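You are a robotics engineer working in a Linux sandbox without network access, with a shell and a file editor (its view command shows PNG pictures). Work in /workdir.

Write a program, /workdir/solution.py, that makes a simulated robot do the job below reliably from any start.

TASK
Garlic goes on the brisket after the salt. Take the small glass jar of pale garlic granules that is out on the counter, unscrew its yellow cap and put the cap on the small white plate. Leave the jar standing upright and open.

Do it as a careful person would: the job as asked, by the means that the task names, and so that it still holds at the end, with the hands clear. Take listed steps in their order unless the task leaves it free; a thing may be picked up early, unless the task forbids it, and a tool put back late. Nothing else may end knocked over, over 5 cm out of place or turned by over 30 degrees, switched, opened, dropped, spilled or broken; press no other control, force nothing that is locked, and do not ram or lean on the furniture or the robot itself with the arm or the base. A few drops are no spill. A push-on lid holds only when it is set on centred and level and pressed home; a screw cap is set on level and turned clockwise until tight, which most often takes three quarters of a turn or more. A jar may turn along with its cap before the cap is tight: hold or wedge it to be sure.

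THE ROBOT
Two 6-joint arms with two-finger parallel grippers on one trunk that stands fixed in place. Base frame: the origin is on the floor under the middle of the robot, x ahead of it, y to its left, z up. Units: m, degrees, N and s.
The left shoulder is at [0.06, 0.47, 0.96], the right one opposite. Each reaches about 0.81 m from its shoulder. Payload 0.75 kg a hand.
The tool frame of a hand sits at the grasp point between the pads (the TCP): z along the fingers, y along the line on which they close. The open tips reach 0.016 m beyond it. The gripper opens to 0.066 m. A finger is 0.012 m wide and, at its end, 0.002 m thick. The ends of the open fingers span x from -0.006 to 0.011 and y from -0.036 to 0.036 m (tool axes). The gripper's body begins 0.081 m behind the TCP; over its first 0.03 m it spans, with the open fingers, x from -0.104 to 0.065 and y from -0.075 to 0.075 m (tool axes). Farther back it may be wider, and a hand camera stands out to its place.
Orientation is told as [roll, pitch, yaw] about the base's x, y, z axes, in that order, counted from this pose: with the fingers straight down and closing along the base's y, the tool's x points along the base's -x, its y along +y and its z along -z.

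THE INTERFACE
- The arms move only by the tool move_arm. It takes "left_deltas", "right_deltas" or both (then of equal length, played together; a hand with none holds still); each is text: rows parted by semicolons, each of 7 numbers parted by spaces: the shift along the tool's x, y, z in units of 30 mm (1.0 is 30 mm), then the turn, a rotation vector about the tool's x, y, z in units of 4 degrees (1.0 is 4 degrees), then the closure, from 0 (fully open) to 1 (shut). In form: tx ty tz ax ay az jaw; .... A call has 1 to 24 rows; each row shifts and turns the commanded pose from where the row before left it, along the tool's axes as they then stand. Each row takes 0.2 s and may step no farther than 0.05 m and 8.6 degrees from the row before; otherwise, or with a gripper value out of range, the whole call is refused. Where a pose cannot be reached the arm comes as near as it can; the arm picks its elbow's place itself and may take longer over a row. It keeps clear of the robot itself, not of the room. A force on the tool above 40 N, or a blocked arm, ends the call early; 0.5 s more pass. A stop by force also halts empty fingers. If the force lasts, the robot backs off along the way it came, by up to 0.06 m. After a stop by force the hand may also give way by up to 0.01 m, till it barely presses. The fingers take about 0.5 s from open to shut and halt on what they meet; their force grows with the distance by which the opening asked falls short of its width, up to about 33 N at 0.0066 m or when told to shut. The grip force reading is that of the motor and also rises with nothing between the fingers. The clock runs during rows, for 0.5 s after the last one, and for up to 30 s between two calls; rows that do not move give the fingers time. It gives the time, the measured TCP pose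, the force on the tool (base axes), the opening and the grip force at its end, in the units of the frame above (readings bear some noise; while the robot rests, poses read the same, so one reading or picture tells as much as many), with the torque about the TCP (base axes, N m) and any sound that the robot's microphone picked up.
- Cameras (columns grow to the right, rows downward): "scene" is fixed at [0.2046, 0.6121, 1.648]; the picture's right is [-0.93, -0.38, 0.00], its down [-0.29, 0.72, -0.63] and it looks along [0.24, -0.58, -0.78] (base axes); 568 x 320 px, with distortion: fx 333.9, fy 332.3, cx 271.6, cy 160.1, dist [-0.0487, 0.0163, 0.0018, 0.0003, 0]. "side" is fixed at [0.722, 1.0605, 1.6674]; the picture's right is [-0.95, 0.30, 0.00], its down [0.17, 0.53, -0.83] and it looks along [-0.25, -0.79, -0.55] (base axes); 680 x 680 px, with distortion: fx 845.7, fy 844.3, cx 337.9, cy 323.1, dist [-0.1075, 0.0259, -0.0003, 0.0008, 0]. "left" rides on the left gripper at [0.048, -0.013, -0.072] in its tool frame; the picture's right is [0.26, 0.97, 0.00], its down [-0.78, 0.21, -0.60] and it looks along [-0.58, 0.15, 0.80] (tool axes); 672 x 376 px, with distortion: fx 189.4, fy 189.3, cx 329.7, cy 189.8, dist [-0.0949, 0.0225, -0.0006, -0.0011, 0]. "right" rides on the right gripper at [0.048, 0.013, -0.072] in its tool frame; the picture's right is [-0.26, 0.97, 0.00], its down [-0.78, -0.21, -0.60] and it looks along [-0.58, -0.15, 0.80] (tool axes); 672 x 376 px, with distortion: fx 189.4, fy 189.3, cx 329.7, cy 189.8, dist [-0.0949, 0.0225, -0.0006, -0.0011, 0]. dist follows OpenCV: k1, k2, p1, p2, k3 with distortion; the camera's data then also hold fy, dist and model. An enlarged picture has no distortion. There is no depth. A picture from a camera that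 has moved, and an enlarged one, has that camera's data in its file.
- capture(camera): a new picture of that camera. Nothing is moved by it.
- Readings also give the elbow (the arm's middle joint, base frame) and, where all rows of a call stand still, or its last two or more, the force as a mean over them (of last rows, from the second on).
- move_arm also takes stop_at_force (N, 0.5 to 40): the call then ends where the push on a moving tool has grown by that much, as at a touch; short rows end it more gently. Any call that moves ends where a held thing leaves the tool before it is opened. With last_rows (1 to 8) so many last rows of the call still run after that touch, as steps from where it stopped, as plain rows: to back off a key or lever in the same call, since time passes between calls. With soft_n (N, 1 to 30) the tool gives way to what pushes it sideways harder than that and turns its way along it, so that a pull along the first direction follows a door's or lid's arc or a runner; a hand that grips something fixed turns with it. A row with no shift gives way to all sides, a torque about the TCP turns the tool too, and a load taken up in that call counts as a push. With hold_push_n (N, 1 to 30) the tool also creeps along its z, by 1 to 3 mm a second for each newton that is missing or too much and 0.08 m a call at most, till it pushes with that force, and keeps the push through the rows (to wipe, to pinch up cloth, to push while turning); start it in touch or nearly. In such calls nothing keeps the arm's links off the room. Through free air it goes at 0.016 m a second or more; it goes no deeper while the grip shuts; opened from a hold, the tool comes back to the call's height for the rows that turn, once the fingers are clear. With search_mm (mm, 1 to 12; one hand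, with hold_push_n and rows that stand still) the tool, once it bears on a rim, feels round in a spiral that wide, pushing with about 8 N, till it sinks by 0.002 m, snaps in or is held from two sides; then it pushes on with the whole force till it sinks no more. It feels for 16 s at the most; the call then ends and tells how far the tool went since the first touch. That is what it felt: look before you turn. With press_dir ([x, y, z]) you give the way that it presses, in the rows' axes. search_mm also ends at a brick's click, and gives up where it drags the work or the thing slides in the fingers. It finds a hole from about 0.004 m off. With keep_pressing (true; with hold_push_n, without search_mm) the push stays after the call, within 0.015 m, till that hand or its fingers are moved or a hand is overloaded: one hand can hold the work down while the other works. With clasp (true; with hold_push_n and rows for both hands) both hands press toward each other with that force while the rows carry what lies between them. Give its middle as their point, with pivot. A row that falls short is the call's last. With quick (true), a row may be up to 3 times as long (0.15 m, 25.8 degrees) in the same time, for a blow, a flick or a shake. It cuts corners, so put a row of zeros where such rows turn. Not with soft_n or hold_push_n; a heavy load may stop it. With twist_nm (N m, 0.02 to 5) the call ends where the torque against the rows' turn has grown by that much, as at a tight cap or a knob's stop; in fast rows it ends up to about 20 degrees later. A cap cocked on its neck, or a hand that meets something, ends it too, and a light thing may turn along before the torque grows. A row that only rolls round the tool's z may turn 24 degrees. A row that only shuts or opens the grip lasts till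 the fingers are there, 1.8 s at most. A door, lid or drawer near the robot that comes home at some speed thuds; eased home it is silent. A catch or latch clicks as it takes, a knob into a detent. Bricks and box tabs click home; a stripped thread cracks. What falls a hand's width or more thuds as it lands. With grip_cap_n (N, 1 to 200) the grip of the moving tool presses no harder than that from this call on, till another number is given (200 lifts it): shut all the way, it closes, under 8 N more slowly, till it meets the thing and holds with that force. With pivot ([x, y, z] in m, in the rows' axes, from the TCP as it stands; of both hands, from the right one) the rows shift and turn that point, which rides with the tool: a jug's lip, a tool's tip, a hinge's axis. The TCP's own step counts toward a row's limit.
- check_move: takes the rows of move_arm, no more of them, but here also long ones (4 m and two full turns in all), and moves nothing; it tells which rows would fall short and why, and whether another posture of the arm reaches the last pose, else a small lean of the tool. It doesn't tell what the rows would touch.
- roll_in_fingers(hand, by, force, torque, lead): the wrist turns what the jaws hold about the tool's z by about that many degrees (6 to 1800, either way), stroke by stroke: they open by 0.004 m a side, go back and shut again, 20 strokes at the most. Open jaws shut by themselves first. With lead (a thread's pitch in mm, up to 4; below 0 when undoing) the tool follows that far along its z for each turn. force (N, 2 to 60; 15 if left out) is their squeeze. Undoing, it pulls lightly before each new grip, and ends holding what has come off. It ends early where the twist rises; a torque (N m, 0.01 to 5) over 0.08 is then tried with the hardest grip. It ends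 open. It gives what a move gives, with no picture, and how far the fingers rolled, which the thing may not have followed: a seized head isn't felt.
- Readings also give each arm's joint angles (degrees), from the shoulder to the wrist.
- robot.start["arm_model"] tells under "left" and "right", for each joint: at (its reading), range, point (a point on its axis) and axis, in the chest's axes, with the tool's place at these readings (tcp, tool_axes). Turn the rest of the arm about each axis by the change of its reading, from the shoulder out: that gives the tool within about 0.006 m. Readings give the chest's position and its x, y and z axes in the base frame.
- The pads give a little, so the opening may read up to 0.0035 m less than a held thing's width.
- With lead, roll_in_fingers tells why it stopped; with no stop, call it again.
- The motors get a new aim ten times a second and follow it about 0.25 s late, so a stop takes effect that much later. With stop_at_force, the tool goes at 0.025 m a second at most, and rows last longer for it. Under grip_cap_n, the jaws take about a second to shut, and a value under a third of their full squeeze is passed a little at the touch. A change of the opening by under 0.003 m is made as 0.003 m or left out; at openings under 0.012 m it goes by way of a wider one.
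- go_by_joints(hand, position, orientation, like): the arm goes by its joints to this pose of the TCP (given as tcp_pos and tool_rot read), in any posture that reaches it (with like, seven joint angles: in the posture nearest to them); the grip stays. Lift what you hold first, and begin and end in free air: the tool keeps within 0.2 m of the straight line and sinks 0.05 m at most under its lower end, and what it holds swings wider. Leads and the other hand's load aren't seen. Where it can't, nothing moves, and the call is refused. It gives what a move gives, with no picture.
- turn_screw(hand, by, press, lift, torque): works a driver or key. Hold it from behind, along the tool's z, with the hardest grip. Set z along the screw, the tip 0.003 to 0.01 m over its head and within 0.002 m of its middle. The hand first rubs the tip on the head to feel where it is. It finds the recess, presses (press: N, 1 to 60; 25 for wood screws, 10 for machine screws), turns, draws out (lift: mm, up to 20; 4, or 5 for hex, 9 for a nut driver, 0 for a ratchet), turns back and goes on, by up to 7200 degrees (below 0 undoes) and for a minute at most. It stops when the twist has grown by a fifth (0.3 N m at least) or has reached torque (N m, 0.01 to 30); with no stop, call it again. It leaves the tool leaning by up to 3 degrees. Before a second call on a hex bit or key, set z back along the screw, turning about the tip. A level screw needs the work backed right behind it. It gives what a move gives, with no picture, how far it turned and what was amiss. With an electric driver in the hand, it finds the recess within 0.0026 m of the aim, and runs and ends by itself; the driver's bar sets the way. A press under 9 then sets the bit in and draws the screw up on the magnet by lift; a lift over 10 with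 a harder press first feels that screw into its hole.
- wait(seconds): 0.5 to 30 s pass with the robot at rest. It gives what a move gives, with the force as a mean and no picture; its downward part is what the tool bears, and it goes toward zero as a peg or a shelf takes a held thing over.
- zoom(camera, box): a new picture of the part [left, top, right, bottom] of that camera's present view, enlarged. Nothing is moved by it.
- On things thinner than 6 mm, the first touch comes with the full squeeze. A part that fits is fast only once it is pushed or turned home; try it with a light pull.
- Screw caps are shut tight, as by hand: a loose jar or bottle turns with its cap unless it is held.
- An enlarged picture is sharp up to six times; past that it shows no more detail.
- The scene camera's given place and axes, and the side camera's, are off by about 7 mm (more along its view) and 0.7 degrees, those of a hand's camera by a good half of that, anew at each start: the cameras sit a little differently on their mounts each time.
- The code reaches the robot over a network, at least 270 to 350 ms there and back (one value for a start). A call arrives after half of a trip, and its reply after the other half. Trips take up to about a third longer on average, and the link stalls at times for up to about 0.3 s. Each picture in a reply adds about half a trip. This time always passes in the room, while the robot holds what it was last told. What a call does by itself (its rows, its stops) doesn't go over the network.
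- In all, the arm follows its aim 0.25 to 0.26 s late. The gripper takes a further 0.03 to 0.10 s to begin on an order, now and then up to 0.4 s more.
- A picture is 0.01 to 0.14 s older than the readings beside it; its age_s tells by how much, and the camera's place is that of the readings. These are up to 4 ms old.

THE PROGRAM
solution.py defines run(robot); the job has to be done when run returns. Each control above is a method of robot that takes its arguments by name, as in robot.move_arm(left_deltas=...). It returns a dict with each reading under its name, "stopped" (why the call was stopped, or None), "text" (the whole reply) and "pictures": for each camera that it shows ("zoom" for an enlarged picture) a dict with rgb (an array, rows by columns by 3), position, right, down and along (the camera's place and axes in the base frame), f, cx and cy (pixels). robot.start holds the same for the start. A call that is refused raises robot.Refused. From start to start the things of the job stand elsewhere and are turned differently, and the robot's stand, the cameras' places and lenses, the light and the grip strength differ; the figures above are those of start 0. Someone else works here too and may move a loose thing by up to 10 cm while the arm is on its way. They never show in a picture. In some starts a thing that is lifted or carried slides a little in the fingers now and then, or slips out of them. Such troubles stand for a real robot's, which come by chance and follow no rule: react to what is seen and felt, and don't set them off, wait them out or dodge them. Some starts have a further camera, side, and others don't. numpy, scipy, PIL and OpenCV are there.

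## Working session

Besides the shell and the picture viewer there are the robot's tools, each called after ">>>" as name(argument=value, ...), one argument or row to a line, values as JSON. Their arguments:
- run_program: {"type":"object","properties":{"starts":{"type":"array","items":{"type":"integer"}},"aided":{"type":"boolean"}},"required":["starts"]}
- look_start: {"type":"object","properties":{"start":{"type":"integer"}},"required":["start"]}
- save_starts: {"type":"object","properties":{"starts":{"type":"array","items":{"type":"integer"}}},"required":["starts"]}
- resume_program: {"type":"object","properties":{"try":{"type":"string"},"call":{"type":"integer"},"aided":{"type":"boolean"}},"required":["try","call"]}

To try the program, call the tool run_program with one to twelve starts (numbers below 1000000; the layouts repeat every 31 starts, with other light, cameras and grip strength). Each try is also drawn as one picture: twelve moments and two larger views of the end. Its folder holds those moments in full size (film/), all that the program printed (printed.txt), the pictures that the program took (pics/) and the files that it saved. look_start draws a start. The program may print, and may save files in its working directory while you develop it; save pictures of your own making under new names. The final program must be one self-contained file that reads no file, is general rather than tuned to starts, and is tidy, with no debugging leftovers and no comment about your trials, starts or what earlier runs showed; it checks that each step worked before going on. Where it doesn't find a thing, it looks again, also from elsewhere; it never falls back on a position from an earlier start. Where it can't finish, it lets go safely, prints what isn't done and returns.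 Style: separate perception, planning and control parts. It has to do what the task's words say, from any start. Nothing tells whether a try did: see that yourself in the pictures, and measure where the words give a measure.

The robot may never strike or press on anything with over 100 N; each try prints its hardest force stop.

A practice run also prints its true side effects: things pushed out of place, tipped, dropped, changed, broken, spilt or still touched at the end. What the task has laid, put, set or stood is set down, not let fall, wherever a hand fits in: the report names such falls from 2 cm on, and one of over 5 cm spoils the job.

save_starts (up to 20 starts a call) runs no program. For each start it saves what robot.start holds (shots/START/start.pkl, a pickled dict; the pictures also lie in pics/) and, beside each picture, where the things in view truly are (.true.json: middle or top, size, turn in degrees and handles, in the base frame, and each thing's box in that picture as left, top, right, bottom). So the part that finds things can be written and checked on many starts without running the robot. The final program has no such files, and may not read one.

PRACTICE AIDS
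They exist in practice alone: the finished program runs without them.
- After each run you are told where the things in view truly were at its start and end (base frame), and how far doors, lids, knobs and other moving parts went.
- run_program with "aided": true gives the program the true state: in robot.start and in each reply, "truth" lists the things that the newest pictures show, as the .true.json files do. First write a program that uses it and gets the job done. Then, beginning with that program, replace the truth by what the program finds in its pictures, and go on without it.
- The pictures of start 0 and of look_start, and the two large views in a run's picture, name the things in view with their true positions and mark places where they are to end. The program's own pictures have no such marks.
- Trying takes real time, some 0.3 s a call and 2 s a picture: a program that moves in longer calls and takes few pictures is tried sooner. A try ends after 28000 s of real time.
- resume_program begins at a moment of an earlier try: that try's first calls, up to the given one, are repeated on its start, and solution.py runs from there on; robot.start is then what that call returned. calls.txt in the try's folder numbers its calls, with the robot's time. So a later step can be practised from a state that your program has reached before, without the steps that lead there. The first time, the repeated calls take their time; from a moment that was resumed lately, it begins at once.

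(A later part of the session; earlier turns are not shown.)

>>> run_program(
  starts=[164,165,166,167,168,169,170,171,172,173,174,175],
)

```text
start 164: the program ran to its end; ended at 182 s after 118 calls; force stops 0; side effects: none; picture: runs/024_start164/film.png
truly, at the start (base frame, m): spice jar middle [0.508, -0.177, 0.96], turned 49.0 degrees; side plate middle [0.417, 0.167, 0.92], turned 91.0 degrees; lid middle [0.508, -0.177, 1.004], turned 49.0 degrees; cap of the dish soap middle [0.672, 0.58, 1.117], turned 80.0 degrees; bottle of dish soap middle [0.672, 0.58, 1.017], turned 80.0 degrees; tap lever middle [0.69, 0.48, 0.98], turned to -0.0 degrees (shut 0.0, open 40.0); mixer tap spout middle [0.768, 0.42, 1.181], turned to 0.0 degrees (shut 0.0, open 60.0); sponge middle [0.67, 0.7, 0.927]; paper towel on the roll middle [0.689, -0.483, 1.067], its own corners [[0.756, -0.499, 0.93], [0.757, -0.498, 1.201], [0.698, -0.415, 1.204], [0.703, -0.414, 0.933]], 3% lying open; paper towel on the roll middle [0.709, -0.442, 1.066], its own corners [[0.633, -0.479, 0.93], [0.613, -0.458, 1.2], [0.757, -0.498, 1.201], [0.757, -0.498, 0.93]], 5% lying open; pepper lid middle [0.753, -0.266, 1.039], turned -125.0 degrees; roll of paper towels middle [0.708, -0.47, 1.069], turned -90.0 degrees
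truly, at the end (base frame, m): spice jar middle [0.406, 0.007, 0.96], turned 76.0 degrees; side plate middle [0.417, 0.167, 0.92], turned 91.0 degrees; lid middle [0.414, 0.168, 0.925], turned 142.0 degrees; paper towel on the roll middle [0.709, -0.442, 1.066], its own corners [[0.633, -0.479, 0.93], [0.613, -0.458, 1.2], [0.757, -0.498, 1.201], [0.757, -0.498, 0.93]], 5% lying open; paper towel on the roll middle [0.689, -0.483, 1.067], its own corners [[0.756, -0.499, 0.93], [0.757, -0.498, 1.201], [0.698, -0.415, 1.204], [0.703, -0.414, 0.933]], 3% lying open; roll of paper towels middle [0.708, -0.47, 1.069], turned -90.0 degrees; pepper lid middle [0.753, -0.266, 1.039], turned -125.0 degrees; cap of the dish soap middle [0.672, 0.58, 1.117], turned 80.0 degrees; jar of black pepper middle [0.753, -0.266, 0.977], turned -125.0 degrees; wooden towel holder middle [0.708, -0.47, 1.089], turned -65.0 degrees; tap lever middle [0.69, 0.48, 0.98], turned to -0.0 degrees (shut 0.0, open 40.0); bottle of dish soap middle [0.672, 0.58, 1.017], turned 80.0 degrees
truly, parts that move: tap lever turns from 0 (shut) to 40 (open) degrees: -0 at the start, -0 to -0 on the way, -0 at the end; mixer tap spout turns from 0 (shut) to 60 (open) degrees: 0 at the start, 0 to 0 on the way, 0 at the end
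Done: the jar stands open and its cap lies on the plate.

start 165: the program ran to its end; ended at 167 s after 106 calls; force stops 0; side effects: none; picture: runs/024_start165/film.png
truly, at the start (base frame, m): spice jar middle [0.521, -0.019, 0.96], turned -76.0 degrees; side plate middle [0.406, 0.312, 0.92], turned -7.0 degrees; lid middle [0.521, -0.019, 1.004], turned -76.0 degrees; paper towel on the roll middle [0.639, -0.283, 1.067], its own corners [[0.706, -0.299, 0.93], [0.707, -0.298, 1.201], [0.648, -0.215, 1.204], [0.653, -0.214, 0.933]], 3% lying open; paper towel on the roll middle [0.659, -0.243, 1.066], its own corners [[0.583, -0.279, 0.93], [0.563, -0.258, 1.2], [0.707, -0.298, 1.201], [0.707, -0.299, 0.93]], 5% lying open; roll of paper towels middle [0.658, -0.27, 1.069], turned -90.0 degrees; pepper lid middle [0.702, -0.066, 1.039], turned -125.0 degrees
truly, at the end (base frame, m): spice jar middle [0.409, 0.1, 0.96], turned -61.0 degrees; side plate middle [0.405, 0.314, 0.92], turned -6.0 degrees; paper towel on the roll middle [0.639, -0.283, 1.067], its own corners [[0.706, -0.299, 0.93], [0.707, -0.298, 1.201], [0.648, -0.215, 1.204], [0.653, -0.214, 0.933]], 3% lying open; lid middle [0.413, 0.323, 0.925], turned 16.0 degrees; roll of paper towels middle [0.658, -0.27, 1.069], turned -90.0 degrees; paper towel on the roll middle [0.659, -0.243, 1.066], its own corners [[0.583, -0.279, 0.93], [0.563, -0.258, 1.2], [0.707, -0.298, 1.201], [0.707, -0.299, 0.93]], 5% lying open; wooden towel holder middle [0.658, -0.27, 1.089], turned -65.0 degrees; pepper lid middle [0.702, -0.066, 1.039], turned -125.0 degrees; jar of black pepper middle [0.702, -0.066, 0.977], turned -125.0 degrees; tongs middle [0.708, -0.547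, 0.925], turned -8.0 degrees
truly, parts that move: tap lever turns from 0 (shut) to 40 (open) degrees: -0 at the start, -0 to -0 on the way, -0 at the end
Done: the jar stands open and its cap lies on the plate.

start 166: the program ran to its end; ended at 172 s after 115 calls; force stops 0; side effects: none; picture: runs/024_start166/film.png
truly, at the start (base frame, m): spice jar middle [0.455, -0.206, 0.96], turned 163.0 degrees; side plate middle [0.52, 0.002, 0.92], turned 19.0 degrees; lid middle [0.455, -0.206, 1.004], turned 163.0 degrees; cap of the dish soap middle [0.672, 0.58, 1.117], turned 80.0 degrees; bottle of dish soap middle [0.672, 0.58, 1.017], turned 80.0 degrees; tap lever middle [0.69, 0.48, 0.98], turned to -0.0 degrees (shut 0.0, open 40.0)
truly, at the end (base frame, m): spice jar middle [0.387, -0.078, 0.96], turned 177.0 degrees; side plate middle [0.52, 0.002, 0.92], turned 19.0 degrees; paper towel on the roll middle [0.709, -0.442, 1.066], its own corners [[0.633, -0.479, 0.93], [0.613, -0.458, 1.2], [0.757, -0.498, 1.201], [0.757, -0.498, 0.93]], 5% lying open; paper towel on the roll middle [0.689, -0.483, 1.067], its own corners [[0.756, -0.499, 0.93], [0.757, -0.498, 1.201], [0.698, -0.415, 1.204], [0.703, -0.414, 0.933]], 3% lying open; roll of paper towels middle [0.708, -0.47, 1.069], turned -90.0 degrees; pepper lid middle [0.753, -0.266, 1.039], turned -125.0 degrees; lid middle [0.515, 0.009, 0.925], turned -110.0 degrees; cap of the dish soap middle [0.672, 0.58, 1.117], turned 80.0 degrees; jar of black pepper middle [0.753, -0.266, 0.977], turned -125.0 degrees; wooden towel holder middle [0.708, -0.47, 1.089], turned -65.0 degrees; tap lever middle [0.69, 0.48, 0.98], turned to -0.0 degrees (shut 0.0, open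 40.0); bottle of dish soap middle [0.672, 0.58, 1.017], turned 80.0 degrees
truly, parts that move: tap lever turns from 0 (shut) to 40 (open) degrees: -0 at the start, -0 to -0 on the way, -0 at the end
Done: the jar stands open and its cap lies on the plate.

start 167: the program ran to its end; ended at 245 s after 176 calls; force stops 0; side effects: none; picture: runs/024_start167/film.png
truly, at the start (base frame, m): spice jar middle [0.515, -0.178, 0.96], turned -149.0 degrees; side plate middle [0.505, 0.068, 0.92], turned -15.0 degrees; lid middle [0.515, -0.178, 1.004], turned -149.0 degrees; paper towel on the roll middle [0.689, -0.483, 1.067], its own corners [[0.756, -0.499, 0.93], [0.757, -0.498, 1.201], [0.698, -0.415, 1.204], [0.703, -0.414, 0.933]], 3% lying open; paper towel on the roll middle [0.709, -0.442, 1.066], its own corners [[0.633, -0.479, 0.93], [0.613, -0.458, 1.2], [0.757, -0.498, 1.201], [0.757, -0.498, 0.93]], 5% lying open; roll of paper towels middle [0.708, -0.47, 1.069], turned -90.0 degrees; pepper lid middle [0.753, -0.266, 1.039], turned -125.0 degrees
truly, at the end (base frame, m): spice jar middle [0.381, -0.029, 0.96], turned -133.0 degrees; side plate middle [0.503, 0.07, 0.92], turned -15.0 degrees; paper towel on the roll middle [0.689, -0.483, 1.067], its own corners [[0.756, -0.499, 0.93], [0.757, -0.498, 1.201], [0.698, -0.415, 1.204], [0.703, -0.414, 0.933]], 3% lying open; paper towel on the roll middle [0.709, -0.442, 1.066], its own corners [[0.633, -0.479, 0.93], [0.613, -0.458, 1.2], [0.757, -0.498, 1.201], [0.757, -0.498, 0.93]], 5% lying open; roll of paper towels middle [0.708, -0.47, 1.069], turned -90.0 degrees; pepper lid middle [0.753, -0.266, 1.039], turned -125.0 degrees; wooden towel holder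 middle [0.708, -0.47, 1.089], turned -65.0 degrees; jar of black pepper middle [0.753, -0.266, 0.977], turned -125.0 degrees; cap of the dish soap middle [0.672, 0.58, 1.117], turned 80.0 degrees; tap lever middle [0.69, 0.48, 0.98], turned to -0.0 degrees (shut 0.0, open 40.0); bottle of dish soap middle [0.672, 0.58, 1.017], turned 80.0 degrees; lid middle [0.491, 0.084, 0.925], turned -51.0 degrees
truly, parts that move: tap lever turns from 0 (shut) to 40 (open) degrees: -0 at the start, -0 to -0 on the way, -0 at the end
Setback: the jar has slid in the fingers
Done: the jar stands open and its cap lies on the plate.

start 168: the program ran to its end; ended at 188 s after 122 calls; force stops 0; side effects: none; picture: runs/024_start168/film.png
truly, at the start (base frame, m): spice jar middle [0.529, -0.072, 0.96], turned -72.0 degrees; side plate middle [0.411, 0.234, 0.92], turned -120.0 degrees; lid middle [0.529, -0.072, 1.004], turned -72.0 degrees; paper towel on the roll middle [0.639, -0.383, 1.067], its own corners [[0.706, -0.399, 0.93], [0.707, -0.398, 1.201], [0.648, -0.315, 1.204], [0.653, -0.314, 0.933]], 3% lying open; paper towel on the roll middle [0.659, -0.343, 1.066], its own corners [[0.583, -0.379, 0.93], [0.563, -0.358, 1.2], [0.707, -0.398, 1.201], [0.707, -0.399, 0.93]], 5% lying open; roll of paper towels middle [0.658, -0.37, 1.069], turned -90.0 degrees; pepper lid middle [0.702, -0.166, 1.039], turned -125.0 degrees; jar of black pepper middle [0.702, -0.166, 0.977], turned -125.0 degrees; wooden towel holder middle [0.658, -0.37, 1.089], turned -65.0 degrees
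truly, at the end (base frame, m): spice jar middle [0.415, 0.067, 0.96], turned -42.0 degrees; side plate middle [0.411, 0.234, 0.92], turned -120.0 degrees; paper towel on the roll middle [0.639, -0.383, 1.067], its own corners [[0.706, -0.399, 0.93], [0.707, -0.398, 1.201], [0.648, -0.315, 1.204], [0.653, -0.314, 0.933]], 3% lying open; paper towel on the roll middle [0.659, -0.343, 1.066], its own corners [[0.583, -0.379, 0.93], [0.563, -0.358, 1.2], [0.707, -0.398, 1.201], [0.707, -0.399, 0.93]], 5% lying open; roll of paper towels middle [0.658, -0.37, 1.069], turned -90.0 degrees; wooden towel holder middle [0.658, -0.37, 1.089], turned -65.0 degrees; lid middle [0.418, 0.232, 0.925], turned 27.0 degrees; pepper lid middle [0.702, -0.166, 1.039], turned -125.0 degrees; jar of black pepper middle [0.702, -0.166, 0.977], turned -125.0 degrees; cap of the dish soap middle [0.622, 0.68, 1.117], turned 80.0 degrees; tap lever middle [0.64, 0.58, 0.98], turned to -0.0 degrees (shut 0.0, open 40.0); mixer tap spout middle [0.718, 0.52, 1.181], turned to 0.0 degrees (shut 0.0, open 60.0); bottle of dish soap middle [0.622, 0.68, 1.017], turned 80.0 degrees
truly, parts that move: tap lever turns from 0 (shut) to 40 (open) degrees: -0 at the start, -0 to -0 on the way, -0 at the end; mixer tap spout turns from 0 (shut) to 60 (open) degrees: 0 at the start, 0 to 0 on the way, 0 at the end
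Done: the jar stands open and its cap lies on the plate.

start 169: the program ran to its end; ended at 168 s after 108 calls; force stops 0; side effects: none; picture: runs/024_start169/film.png
truly, at the start (base frame, m): spice jar middle [0.469, -0.038, 0.96], turned -71.0 degrees; side plate middle [0.439, 0.18, 0.92], turned -97.0 degrees; lid middle [0.469, -0.038, 1.004], turned -71.0 degrees
truly, at the end (base frame, m): spice jar middle [0.344, 0.057, 0.96], turned -61.0 degrees; side plate middle [0.44, 0.179, 0.92], turned -96.0 degrees; paper towel on the roll middle [0.658, -0.443, 1.066], its own corners [[0.583, -0.479, 0.93], [0.563, -0.458, 1.2], [0.707, -0.498, 1.201], [0.707, -0.499, 0.93]], 5% lying open; paper towel on the roll middle [0.639, -0.483, 1.067], its own corners [[0.706, -0.499, 0.93], [0.707, -0.498, 1.201], [0.648, -0.415, 1.204], [0.653, -0.414, 0.933]], 3% lying open; roll of paper towels middle [0.658, -0.47, 1.069], turned -90.0 degrees; pepper lid middle [0.702, -0.266, 1.039], turned -125.0 degrees; cap of the dish soap middle [0.622, 0.58, 1.117], turned 80.0 degrees; jar of black pepper middle [0.702, -0.266, 0.977], turned -125.0 degrees; wooden towel holder middle [0.658, -0.47, 1.089], turned -65.0 degrees; lid middle [0.439, 0.177, 0.925], turned 21.0 degrees; tap lever middle [0.64, 0.48, 0.98], turned to -0.0 degrees (shut 0.0, open 40.0); bottle of dish soap middle [0.622, 0.58, 1.017], turned 80.0 degrees; mixer tap spout middle [0.718, 0.42, 1.181], turned to 0.0 degrees (shut 0.0, open 60.0)
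truly, parts that move: tap lever turns from 0 (shut) to 40 (open) degrees: -0 at the start, -0 to -0 on the way, -0 at the end; mixer tap spout turns from 0 (shut) to 60 (open) degrees: 0 at the start, 0 to 0 on the way, 0 at the end
Done: the jar stands open and its cap lies on the plate.

start 170: the program ran to its end; ended at 225 s after 152 calls; force stops 0; side effects: none; picture: runs/024_start170/film.png
truly, at the start (base frame, m): spice jar middle [0.512, -0.065, 0.96], turned 125.0 degrees; side plate middle [0.403, 0.202, 0.92], turned -168.0 degrees; lid middle [0.512, -0.065, 1.004], turned 125.0 degrees; paper towel on the roll middle [0.659, -0.342, 1.066], its own corners [[0.583, -0.379, 0.93], [0.563, -0.358, 1.2], [0.707, -0.398, 1.201], [0.707, -0.398, 0.93]], 5% lying open; paper towel on the roll middle [0.639, -0.383, 1.067], its own corners [[0.706, -0.399, 0.93], [0.707, -0.398, 1.201], [0.648, -0.315, 1.204], [0.653, -0.314, 0.933]], 3% lying open; pepper lid middle [0.703, -0.166, 1.039], turned -125.0 degrees; roll of paper towels middle [0.658, -0.37, 1.069], turned -90.0 degrees; jar of black pepper middle [0.703, -0.166, 0.977], turned -125.0 degrees; wooden towel holder middle [0.658, -0.37, 1.089], turned -65.0 degrees
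truly, at the end (base frame, m): spice jar middle [0.358, 0.041, 0.96], turned 144.0 degrees; side plate middle [0.403, 0.202, 0.92], turned -168.0 degrees; paper towel on the roll middle [0.639, -0.383, 1.067], its own corners [[0.706, -0.399, 0.93], [0.707, -0.398, 1.201], [0.648, -0.315, 1.204], [0.653, -0.314, 0.933]], 3% lying open; paper towel on the roll middle [0.659, -0.342, 1.066], its own corners [[0.583, -0.379, 0.93], [0.563, -0.358, 1.2], [0.707, -0.398, 1.201], [0.707, -0.398, 0.93]], 5% lying open; roll of paper towels middle [0.658, -0.37, 1.069], turned -90.0 degrees; wooden towel holder middle [0.658, -0.37, 1.089], turned -65.0 degrees; lid middle [0.399, 0.204, 0.925], turned -128.0 degrees; pepper lid middle [0.703, -0.166, 1.039], turned -125.0 degrees; jar of black pepper middle [0.703, -0.166, 0.977], turned -125.0 degrees; cap of the dish soap middle [0.622, 0.68, 1.117], turned 80.0 degrees; tap lever middle [0.64, 0.58, 0.98], turned to -0.0 degrees (shut 0.0, open 40.0); mixer tap spout middle [0.718, 0.52, 1.181], turned to 0.0 degrees (shut 0.0, open 60.0); bottle of dish soap middle [0.622, 0.68, 1.017], turned 80.0 degrees
truly, parts that move: tap lever turns from 0 (shut) to 40 (open) degrees: -0 at the start, -0 to -0 on the way, -0 at the end; mixer tap spout turns from 0 (shut) to 60 (open) degrees: 0 at the start, 0 to 0 on the way, 0 at the end
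Setback: the jar has slid in the fingers
Done: the jar stands open and its cap lies on the plate.

start 171: the program ran to its end; ended at 196 s after 132 calls; force stops 0; side effects: none; picture: runs/024_start171/film.png
truly, at the start (base frame, m): spice jar middle [0.406, -0.143, 0.96], turned -76.0 degrees; side plate middle [0.414, 0.224, 0.92], turned -23.0 degrees; lid middle [0.406, -0.143, 1.004], turned -76.0 degrees; cap of the dish soap middle [0.622, 0.58, 1.117], turned 80.0 degrees; bottle of dish soap middle [0.622, 0.58, 1.017], turned 80.0 degrees; tap lever middle [0.64, 0.48, 0.98], turned to -0.0 degrees (shut 0.0, open 40.0); paper towel on the roll middle [0.639, -0.483, 1.067], its own corners [[0.706, -0.499, 0.93], [0.707, -0.498, 1.201], [0.648, -0.415, 1.204], [0.653, -0.414, 0.933]], 3% lying open; paper towel on the roll middle [0.658, -0.443, 1.066], its own corners [[0.583, -0.479, 0.93], [0.563, -0.458, 1.2], [0.707, -0.498, 1.201], [0.707, -0.499, 0.93]], 5% lying open; mixer tap spout middle [0.718, 0.42, 1.181], turned to 0.0 degrees (shut 0.0, open 60.0); roll of paper towels middle [0.658, -0.47, 1.069], turned -90.0 degrees; pepper lid middle [0.702, -0.266, 1.039], turned -125.0 degrees
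truly, at the end (base frame, m): spice jar middle [0.369, 0.076, 0.96], turned -63.0 degrees; side plate middle [0.414, 0.224, 0.92], turned -22.0 degrees; paper towel on the roll middle [0.658, -0.443, 1.066], its own corners [[0.583, -0.479, 0.93], [0.563, -0.458, 1.2], [0.707, -0.498, 1.201], [0.707, -0.499, 0.93]], 5% lying open; paper towel on the roll middle [0.639, -0.483, 1.067], its own corners [[0.706, -0.499, 0.93], [0.707, -0.498, 1.201], [0.648, -0.415, 1.204], [0.653, -0.414, 0.933]], 3% lying open; roll of paper towels middle [0.658, -0.47, 1.069], turned -90.0 degrees; lid middle [0.427, 0.236, 0.925], turned 10.0 degrees; pepper lid middle [0.702, -0.266, 1.039], turned -125.0 degrees; jar of black pepper middle [0.702, -0.266, 0.977], turned -125.0 degrees; wooden towel holder middle [0.658, -0.47, 1.089], turned -65.0 degrees; cap of the dish soap middle [0.622, 0.58, 1.117], turned 80.0 degrees; tap lever middle [0.64, 0.48, 0.98], turned to -0.0 degrees (shut 0.0, open 40.0); bottle of dish soap middle [0.622, 0.58, 1.017], turned 80.0 degrees; mixer tap spout middle [0.718, 0.42, 1.181], turned to 0.0 degrees (shut 0.0, open 60.0)
truly, parts that move: tap lever turns from 0 (shut) to 40 (open) degrees: -0 at the start, -0 to -0 on the way, -0 at the end; mixer tap spout turns from 0 (shut) to 60 (open) degrees: 0 at the start, 0 to 0 on the way, 0 at the end
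Setback: the jar has slid in the fingers
Done: the jar stands open and its cap lies on the plate.

start 172: the program ran to its end; ended at 176 s after 117 calls; force stops 0; side effects: none; picture: runs/024_start172/film.png
truly, at the start (base frame, m): spice jar middle [0.423, -0.16, 0.96], turned -153.0 degrees; side plate middle [0.446, 0.06, 0.92], turned 94.0 degrees; lid middle [0.423, -0.16, 1.004], turned -153.0 degrees; cap of the dish soap middle [0.672, 0.58, 1.117], turned 80.0 degrees; bottle of dish soap middle [0.672, 0.58, 1.017], turned 80.0 degrees; tap lever middle [0.69, 0.48, 0.98], turned to -0.0 degrees (shut 0.0, open 40.0); mixer tap spout middle [0.768, 0.42, 1.181], turned to 0.0 degrees (shut 0.0, open 60.0); sponge middle [0.67, 0.7, 0.927]; paper towel on the roll middle [0.689, -0.483, 1.067], its own corners [[0.756, -0.499, 0.93], [0.757, -0.498, 1.201], [0.698, -0.415, 1.204], [0.703, -0.414, 0.933]], 3% lying open; paper towel on the roll middle [0.709, -0.442, 1.066], its own corners [[0.633, -0.479, 0.93], [0.613, -0.458, 1.2], [0.757, -0.498, 1.201], [0.757, -0.498, 0.93]], 5% lying open; roll of paper towels middle [0.708, -0.47, 1.069], turned -90.0 degrees
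truly, at the end (base frame, m): spice jar middle [0.41, -0.108, 0.96], turned -144.0 degrees; side plate middle [0.446, 0.06, 0.92], turned 94.0 degrees; paper towel on the roll middle [0.689, -0.483, 1.067], its own corners [[0.756, -0.499, 0.93], [0.757, -0.498, 1.201], [0.698, -0.415, 1.204], [0.703, -0.414, 0.933]], 3% lying open; paper towel on the roll middle [0.709, -0.442, 1.066], its own corners [[0.633, -0.479, 0.93], [0.613, -0.458, 1.2], [0.757, -0.498, 1.201], [0.757, -0.498, 0.93]], 5% lying open; roll of paper towels middle [0.708, -0.47, 1.069], turned -90.0 degrees; pepper lid middle [0.753, -0.266, 1.039], turned -125.0 degrees; cap of the dish soap middle [0.672, 0.58, 1.117], turned 80.0 degrees; jar of black pepper middle [0.753, -0.266, 0.977], turned -125.0 degrees; wooden towel holder middle [0.708, -0.47, 1.089], turned -65.0 degrees; lid middle [0.421, 0.071, 0.925], turned -68.0 degrees; tap lever middle [0.69, 0.48, 0.98], turned to -0.0 degrees (shut 0.0, open 40.0); bottle of dish soap middle [0.672, 0.58, 1.017], turned 80.0 degrees
truly, parts that move: tap lever turns from 0 (shut) to 40 (open) degrees: -0 at the start, -0 to -0 on the way, -0 at the end; mixer tap spout turns from 0 (shut) to 60 (open) degrees: 0 at the start, 0 to 0 on the way, 0 at the end
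Done: the jar stands open and its cap lies on the plate.

start 173: the program ran to its end; ended at 187 s after 111 calls; force stops 0; side effects: none; picture: runs/024_start173/film.png
truly, at the start (base frame, m): spice jar middle [0.419, -0.1, 0.96], turned -122.0 degrees; side plate middle [0.457, 0.268, 0.92], turned 5.0 degrees; lid middle [0.419, -0.1, 1.004], turned -122.0 degrees; paper towel on the roll middle [0.639, -0.433, 1.067], its own corners [[0.706, -0.449, 0.93], [0.707, -0.448, 1.201], [0.648, -0.365, 1.204], [0.653, -0.364, 0.933]], 3% lying open; paper towel on the roll middle [0.659, -0.392, 1.066], its own corners [[0.583, -0.429, 0.93], [0.563, -0.408, 1.2], [0.707, -0.448, 1.201], [0.707, -0.448, 0.93]], 5% lying open; roll of paper towels middle [0.658, -0.42, 1.069], turned -90.0 degrees; pepper lid middle [0.703, -0.216, 1.039], turned -125.0 degrees
truly, at the end (base frame, m): spice jar middle [0.355, 0.071, 0.96], turned -102.0 degrees; side plate middle [0.457, 0.268, 0.92], turned 5.0 degrees; paper towel on the roll middle [0.639, -0.433, 1.067], its own corners [[0.706, -0.449, 0.93], [0.707, -0.448, 1.201], [0.648, -0.365, 1.204], [0.653, -0.364, 0.933]], 3% lying open; paper towel on the roll middle [0.659, -0.392, 1.066], its own corners [[0.583, -0.429, 0.93], [0.563, -0.408, 1.2], [0.707, -0.448, 1.201], [0.707, -0.448, 0.93]], 5% lying open; roll of paper towels middle [0.658, -0.42, 1.069], turned -90.0 degrees; lid middle [0.459, 0.27, 0.925], turned -17.0 degrees; wooden towel holder middle [0.658, -0.42, 1.089], turned -65.0 degrees; pepper lid middle [0.703, -0.216, 1.039], turned -125.0 degrees; jar of black pepper middle [0.703, -0.216, 0.977], turned -125.0 degrees; cap of the dish soap middle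 [0.622, 0.63, 1.117], turned 80.0 degrees; tap lever middle [0.64, 0.53, 0.98], turned to -0.0 degrees (shut 0.0, open 40.0); bottle of dish soap middle [0.622, 0.63, 1.017], turned 80.0 degrees; mixer tap spout middle [0.718, 0.47, 1.181], turned to 0.0 degrees (shut 0.0, open 60.0)
truly, parts that move: tap lever turns from 0 (shut) to 40 (open) degrees: -0 at the start, -0 to -0 on the way, -0 at the end; mixer tap spout turns from 0 (shut) to 60 (open) degrees: 0 at the start, 0 to 0 on the way, 0 at the end
Done: the jar stands open and its cap lies on the plate.

start 174: the program ran to its end; ended at 183 s after 120 calls; force stops 0; side effects: none; picture: runs/024_start174/film.png
truly, at the start (base frame, m): spice jar middle [0.523, -0.059, 0.96], turned -51.0 degrees; side plate middle [0.421, 0.219, 0.92], turned -134.0 degrees; lid middle [0.523, -0.059, 1.004], turned -51.0 degrees; pepper lid middle [0.703, -0.216, 1.039], turned -125.0 degrees; paper towel on the roll middle [0.659, -0.392, 1.066], its own corners [[0.583, -0.429, 0.93], [0.563, -0.408, 1.2], [0.707, -0.448, 1.201], [0.707, -0.448, 0.93]], 5% lying open; paper towel on the roll middle [0.639, -0.433, 1.067], its own corners [[0.706, -0.449, 0.93], [0.707, -0.448, 1.201], [0.648, -0.365, 1.204], [0.653, -0.364, 0.933]], 3% lying open; jar of black pepper middle [0.703, -0.216, 0.977], turned -125.0 degrees; roll of paper towels middle [0.658, -0.42, 1.069], turned -90.0 degrees
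truly, at the end (base frame, m): spice jar middle [0.372, 0.054, 0.96], turned -31.0 degrees; side plate middle [0.421, 0.219, 0.92], turned -134.0 degrees; paper towel on the roll middle [0.639, -0.433, 1.067], its own corners [[0.706, -0.449, 0.93], [0.707, -0.448, 1.201], [0.648, -0.365, 1.204], [0.653, -0.364, 0.933]], 3% lying open; paper towel on the roll middle [0.659, -0.392, 1.066], its own corners [[0.583, -0.429, 0.93], [0.563, -0.408, 1.2], [0.707, -0.448, 1.201], [0.707, -0.448, 0.93]], 5% lying open; roll of paper towels middle [0.658, -0.42, 1.069], turned -90.0 degrees; wooden towel holder middle [0.658, -0.42, 1.089], turned -65.0 degrees; lid middle [0.42, 0.224, 0.925], turned 42.0 degrees; pepper lid middle [0.703, -0.216, 1.039], turned -125.0 degrees; jar of black pepper middle [0.703, -0.216, 0.977], turned -125.0 degrees; cap of the dish soap middle [0.622, 0.63, 1.117], turned 80.0 degrees; tap lever middle [0.64, 0.53, 0.98], turned to -0.0 degrees (shut 0.0, open 40.0); mixer tap spout middle [0.718, 0.47, 1.181], turned to 0.0 degrees (shut 0.0, open 60.0); bottle of dish soap middle [0.622, 0.63, 1.017], turned 80.0 degrees
truly, parts that move: tap lever turns from 0 (shut) to 40 (open) degrees: -0 at the start, -0 to -0 on the way, -0 at the end; mixer tap spout turns from 0 (shut) to 60 (open) degrees: 0 at the start, 0 to 0 on the way, 0 at the end
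Done: the jar stands open and its cap lies on the plate.

start 175: the program ran to its end; ended at 184 s after 121 calls; force stops 0; side effects: none; picture: runs/024_start175/film.png
truly, at the start (base frame, m): spice jar middle [0.422, -0.177, 0.96], turned 106.0 degrees; side plate middle [0.398, 0.059, 0.92], turned 110.0 degrees; lid middle [0.422, -0.177, 1.004], turned 106.0 degrees; cap of the dish soap middle [0.622, 0.58, 1.117], turned 80.0 degrees; paper towel on the roll middle [0.639, -0.483, 1.067], its own corners [[0.706, -0.499, 0.93], [0.707, -0.498, 1.201], [0.648, -0.415, 1.204], [0.653, -0.414, 0.933]], 3% lying open; bottle of dish soap middle [0.622, 0.58, 1.017], turned 80.0 degrees; tap lever middle [0.64, 0.48, 0.98], turned to -0.0 degrees (shut 0.0, open 40.0); paper towel on the roll middle [0.658, -0.443, 1.066], its own corners [[0.583, -0.479, 0.93], [0.563, -0.458, 1.2], [0.707, -0.498, 1.201], [0.707, -0.499, 0.93]], 5% lying open; roll of paper towels middle [0.658, -0.47, 1.069], turned -90.0 degrees; wooden towel holder middle [0.658, -0.47, 1.089], turned -65.0 degrees; mixer tap spout middle [0.718, 0.42, 1.181], turned to 0.0 degrees (shut 0.0, open 60.0); pepper lid middle [0.702, -0.266, 1.039], turned -125.0 degrees; jar of black pepper middle [0.702, -0.266, 0.977], turned -125.0 degrees; sponge middle [0.62, 0.7, 0.927]
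truly, at the end (base frame, m): spice jar middle [0.362, -0.106, 0.96], turned 129.0 degrees; side plate middle [0.398, 0.059, 0.92], turned 110.0 degrees; paper towel on the roll middle [0.658, -0.443, 1.066], its own corners [[0.583, -0.479, 0.93], [0.563, -0.458, 1.2], [0.707, -0.498, 1.201], [0.707, -0.499, 0.93]], 5% lying open; paper towel on the roll middle [0.639, -0.483, 1.067], its own corners [[0.706, -0.499, 0.93], [0.707, -0.498, 1.201], [0.648, -0.415, 1.204], [0.653, -0.414, 0.933]], 3% lying open; roll of paper towels middle [0.658, -0.47, 1.069], turned -90.0 degrees; pepper lid middle [0.702, -0.266, 1.039], turned -125.0 degrees; jar of black pepper middle [0.702, -0.266, 0.977], turned -125.0 degrees; wooden towel holder middle [0.658, -0.47, 1.089], turned -65.0 degrees; cap of the dish soap middle [0.622, 0.58, 1.117], turned 80.0 degrees; tap lever middle [0.64, 0.48, 0.98], turned to -0.0 degrees (shut 0.0, open 40.0); bottle of dish soap middle [0.622, 0.58, 1.017], turned 80.0 degrees; mixer tap spout middle [0.718, 0.42, 1.181], turned to 0.0 degrees (shut 0.0, open 60.0); lid middle [0.395, 0.067, 0.925], turned -176.0 degrees
truly, parts that move: tap lever turns from 0 (shut) to 40 (open) degrees: -0 at the start, -0 to -0 on the way, -0 at the end; mixer tap spout turns from 0 (shut) to 60 (open) degrees: 0 at the start, 0 to 0 on the way, 0 at the end
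Done: the jar stands open and its cap lies on the plate.
```

```bash
cd /workdir && wc -l solution.py && grep -nE "DBG|spy|truth|open\(" solution.py | head; ls runs | tail -3; ls runs/024 | head -20; python -c "import ast;ast.parse(open('solution.py').read())"; md5sum solution.py
```

```text
1327 solution.py
024_start173
024_start174
024_start175
8fbbb95f4431c38aae33cfa6d2c8b1c1  solution.pyls: cannot access 'runs/024': No such file or directory
```

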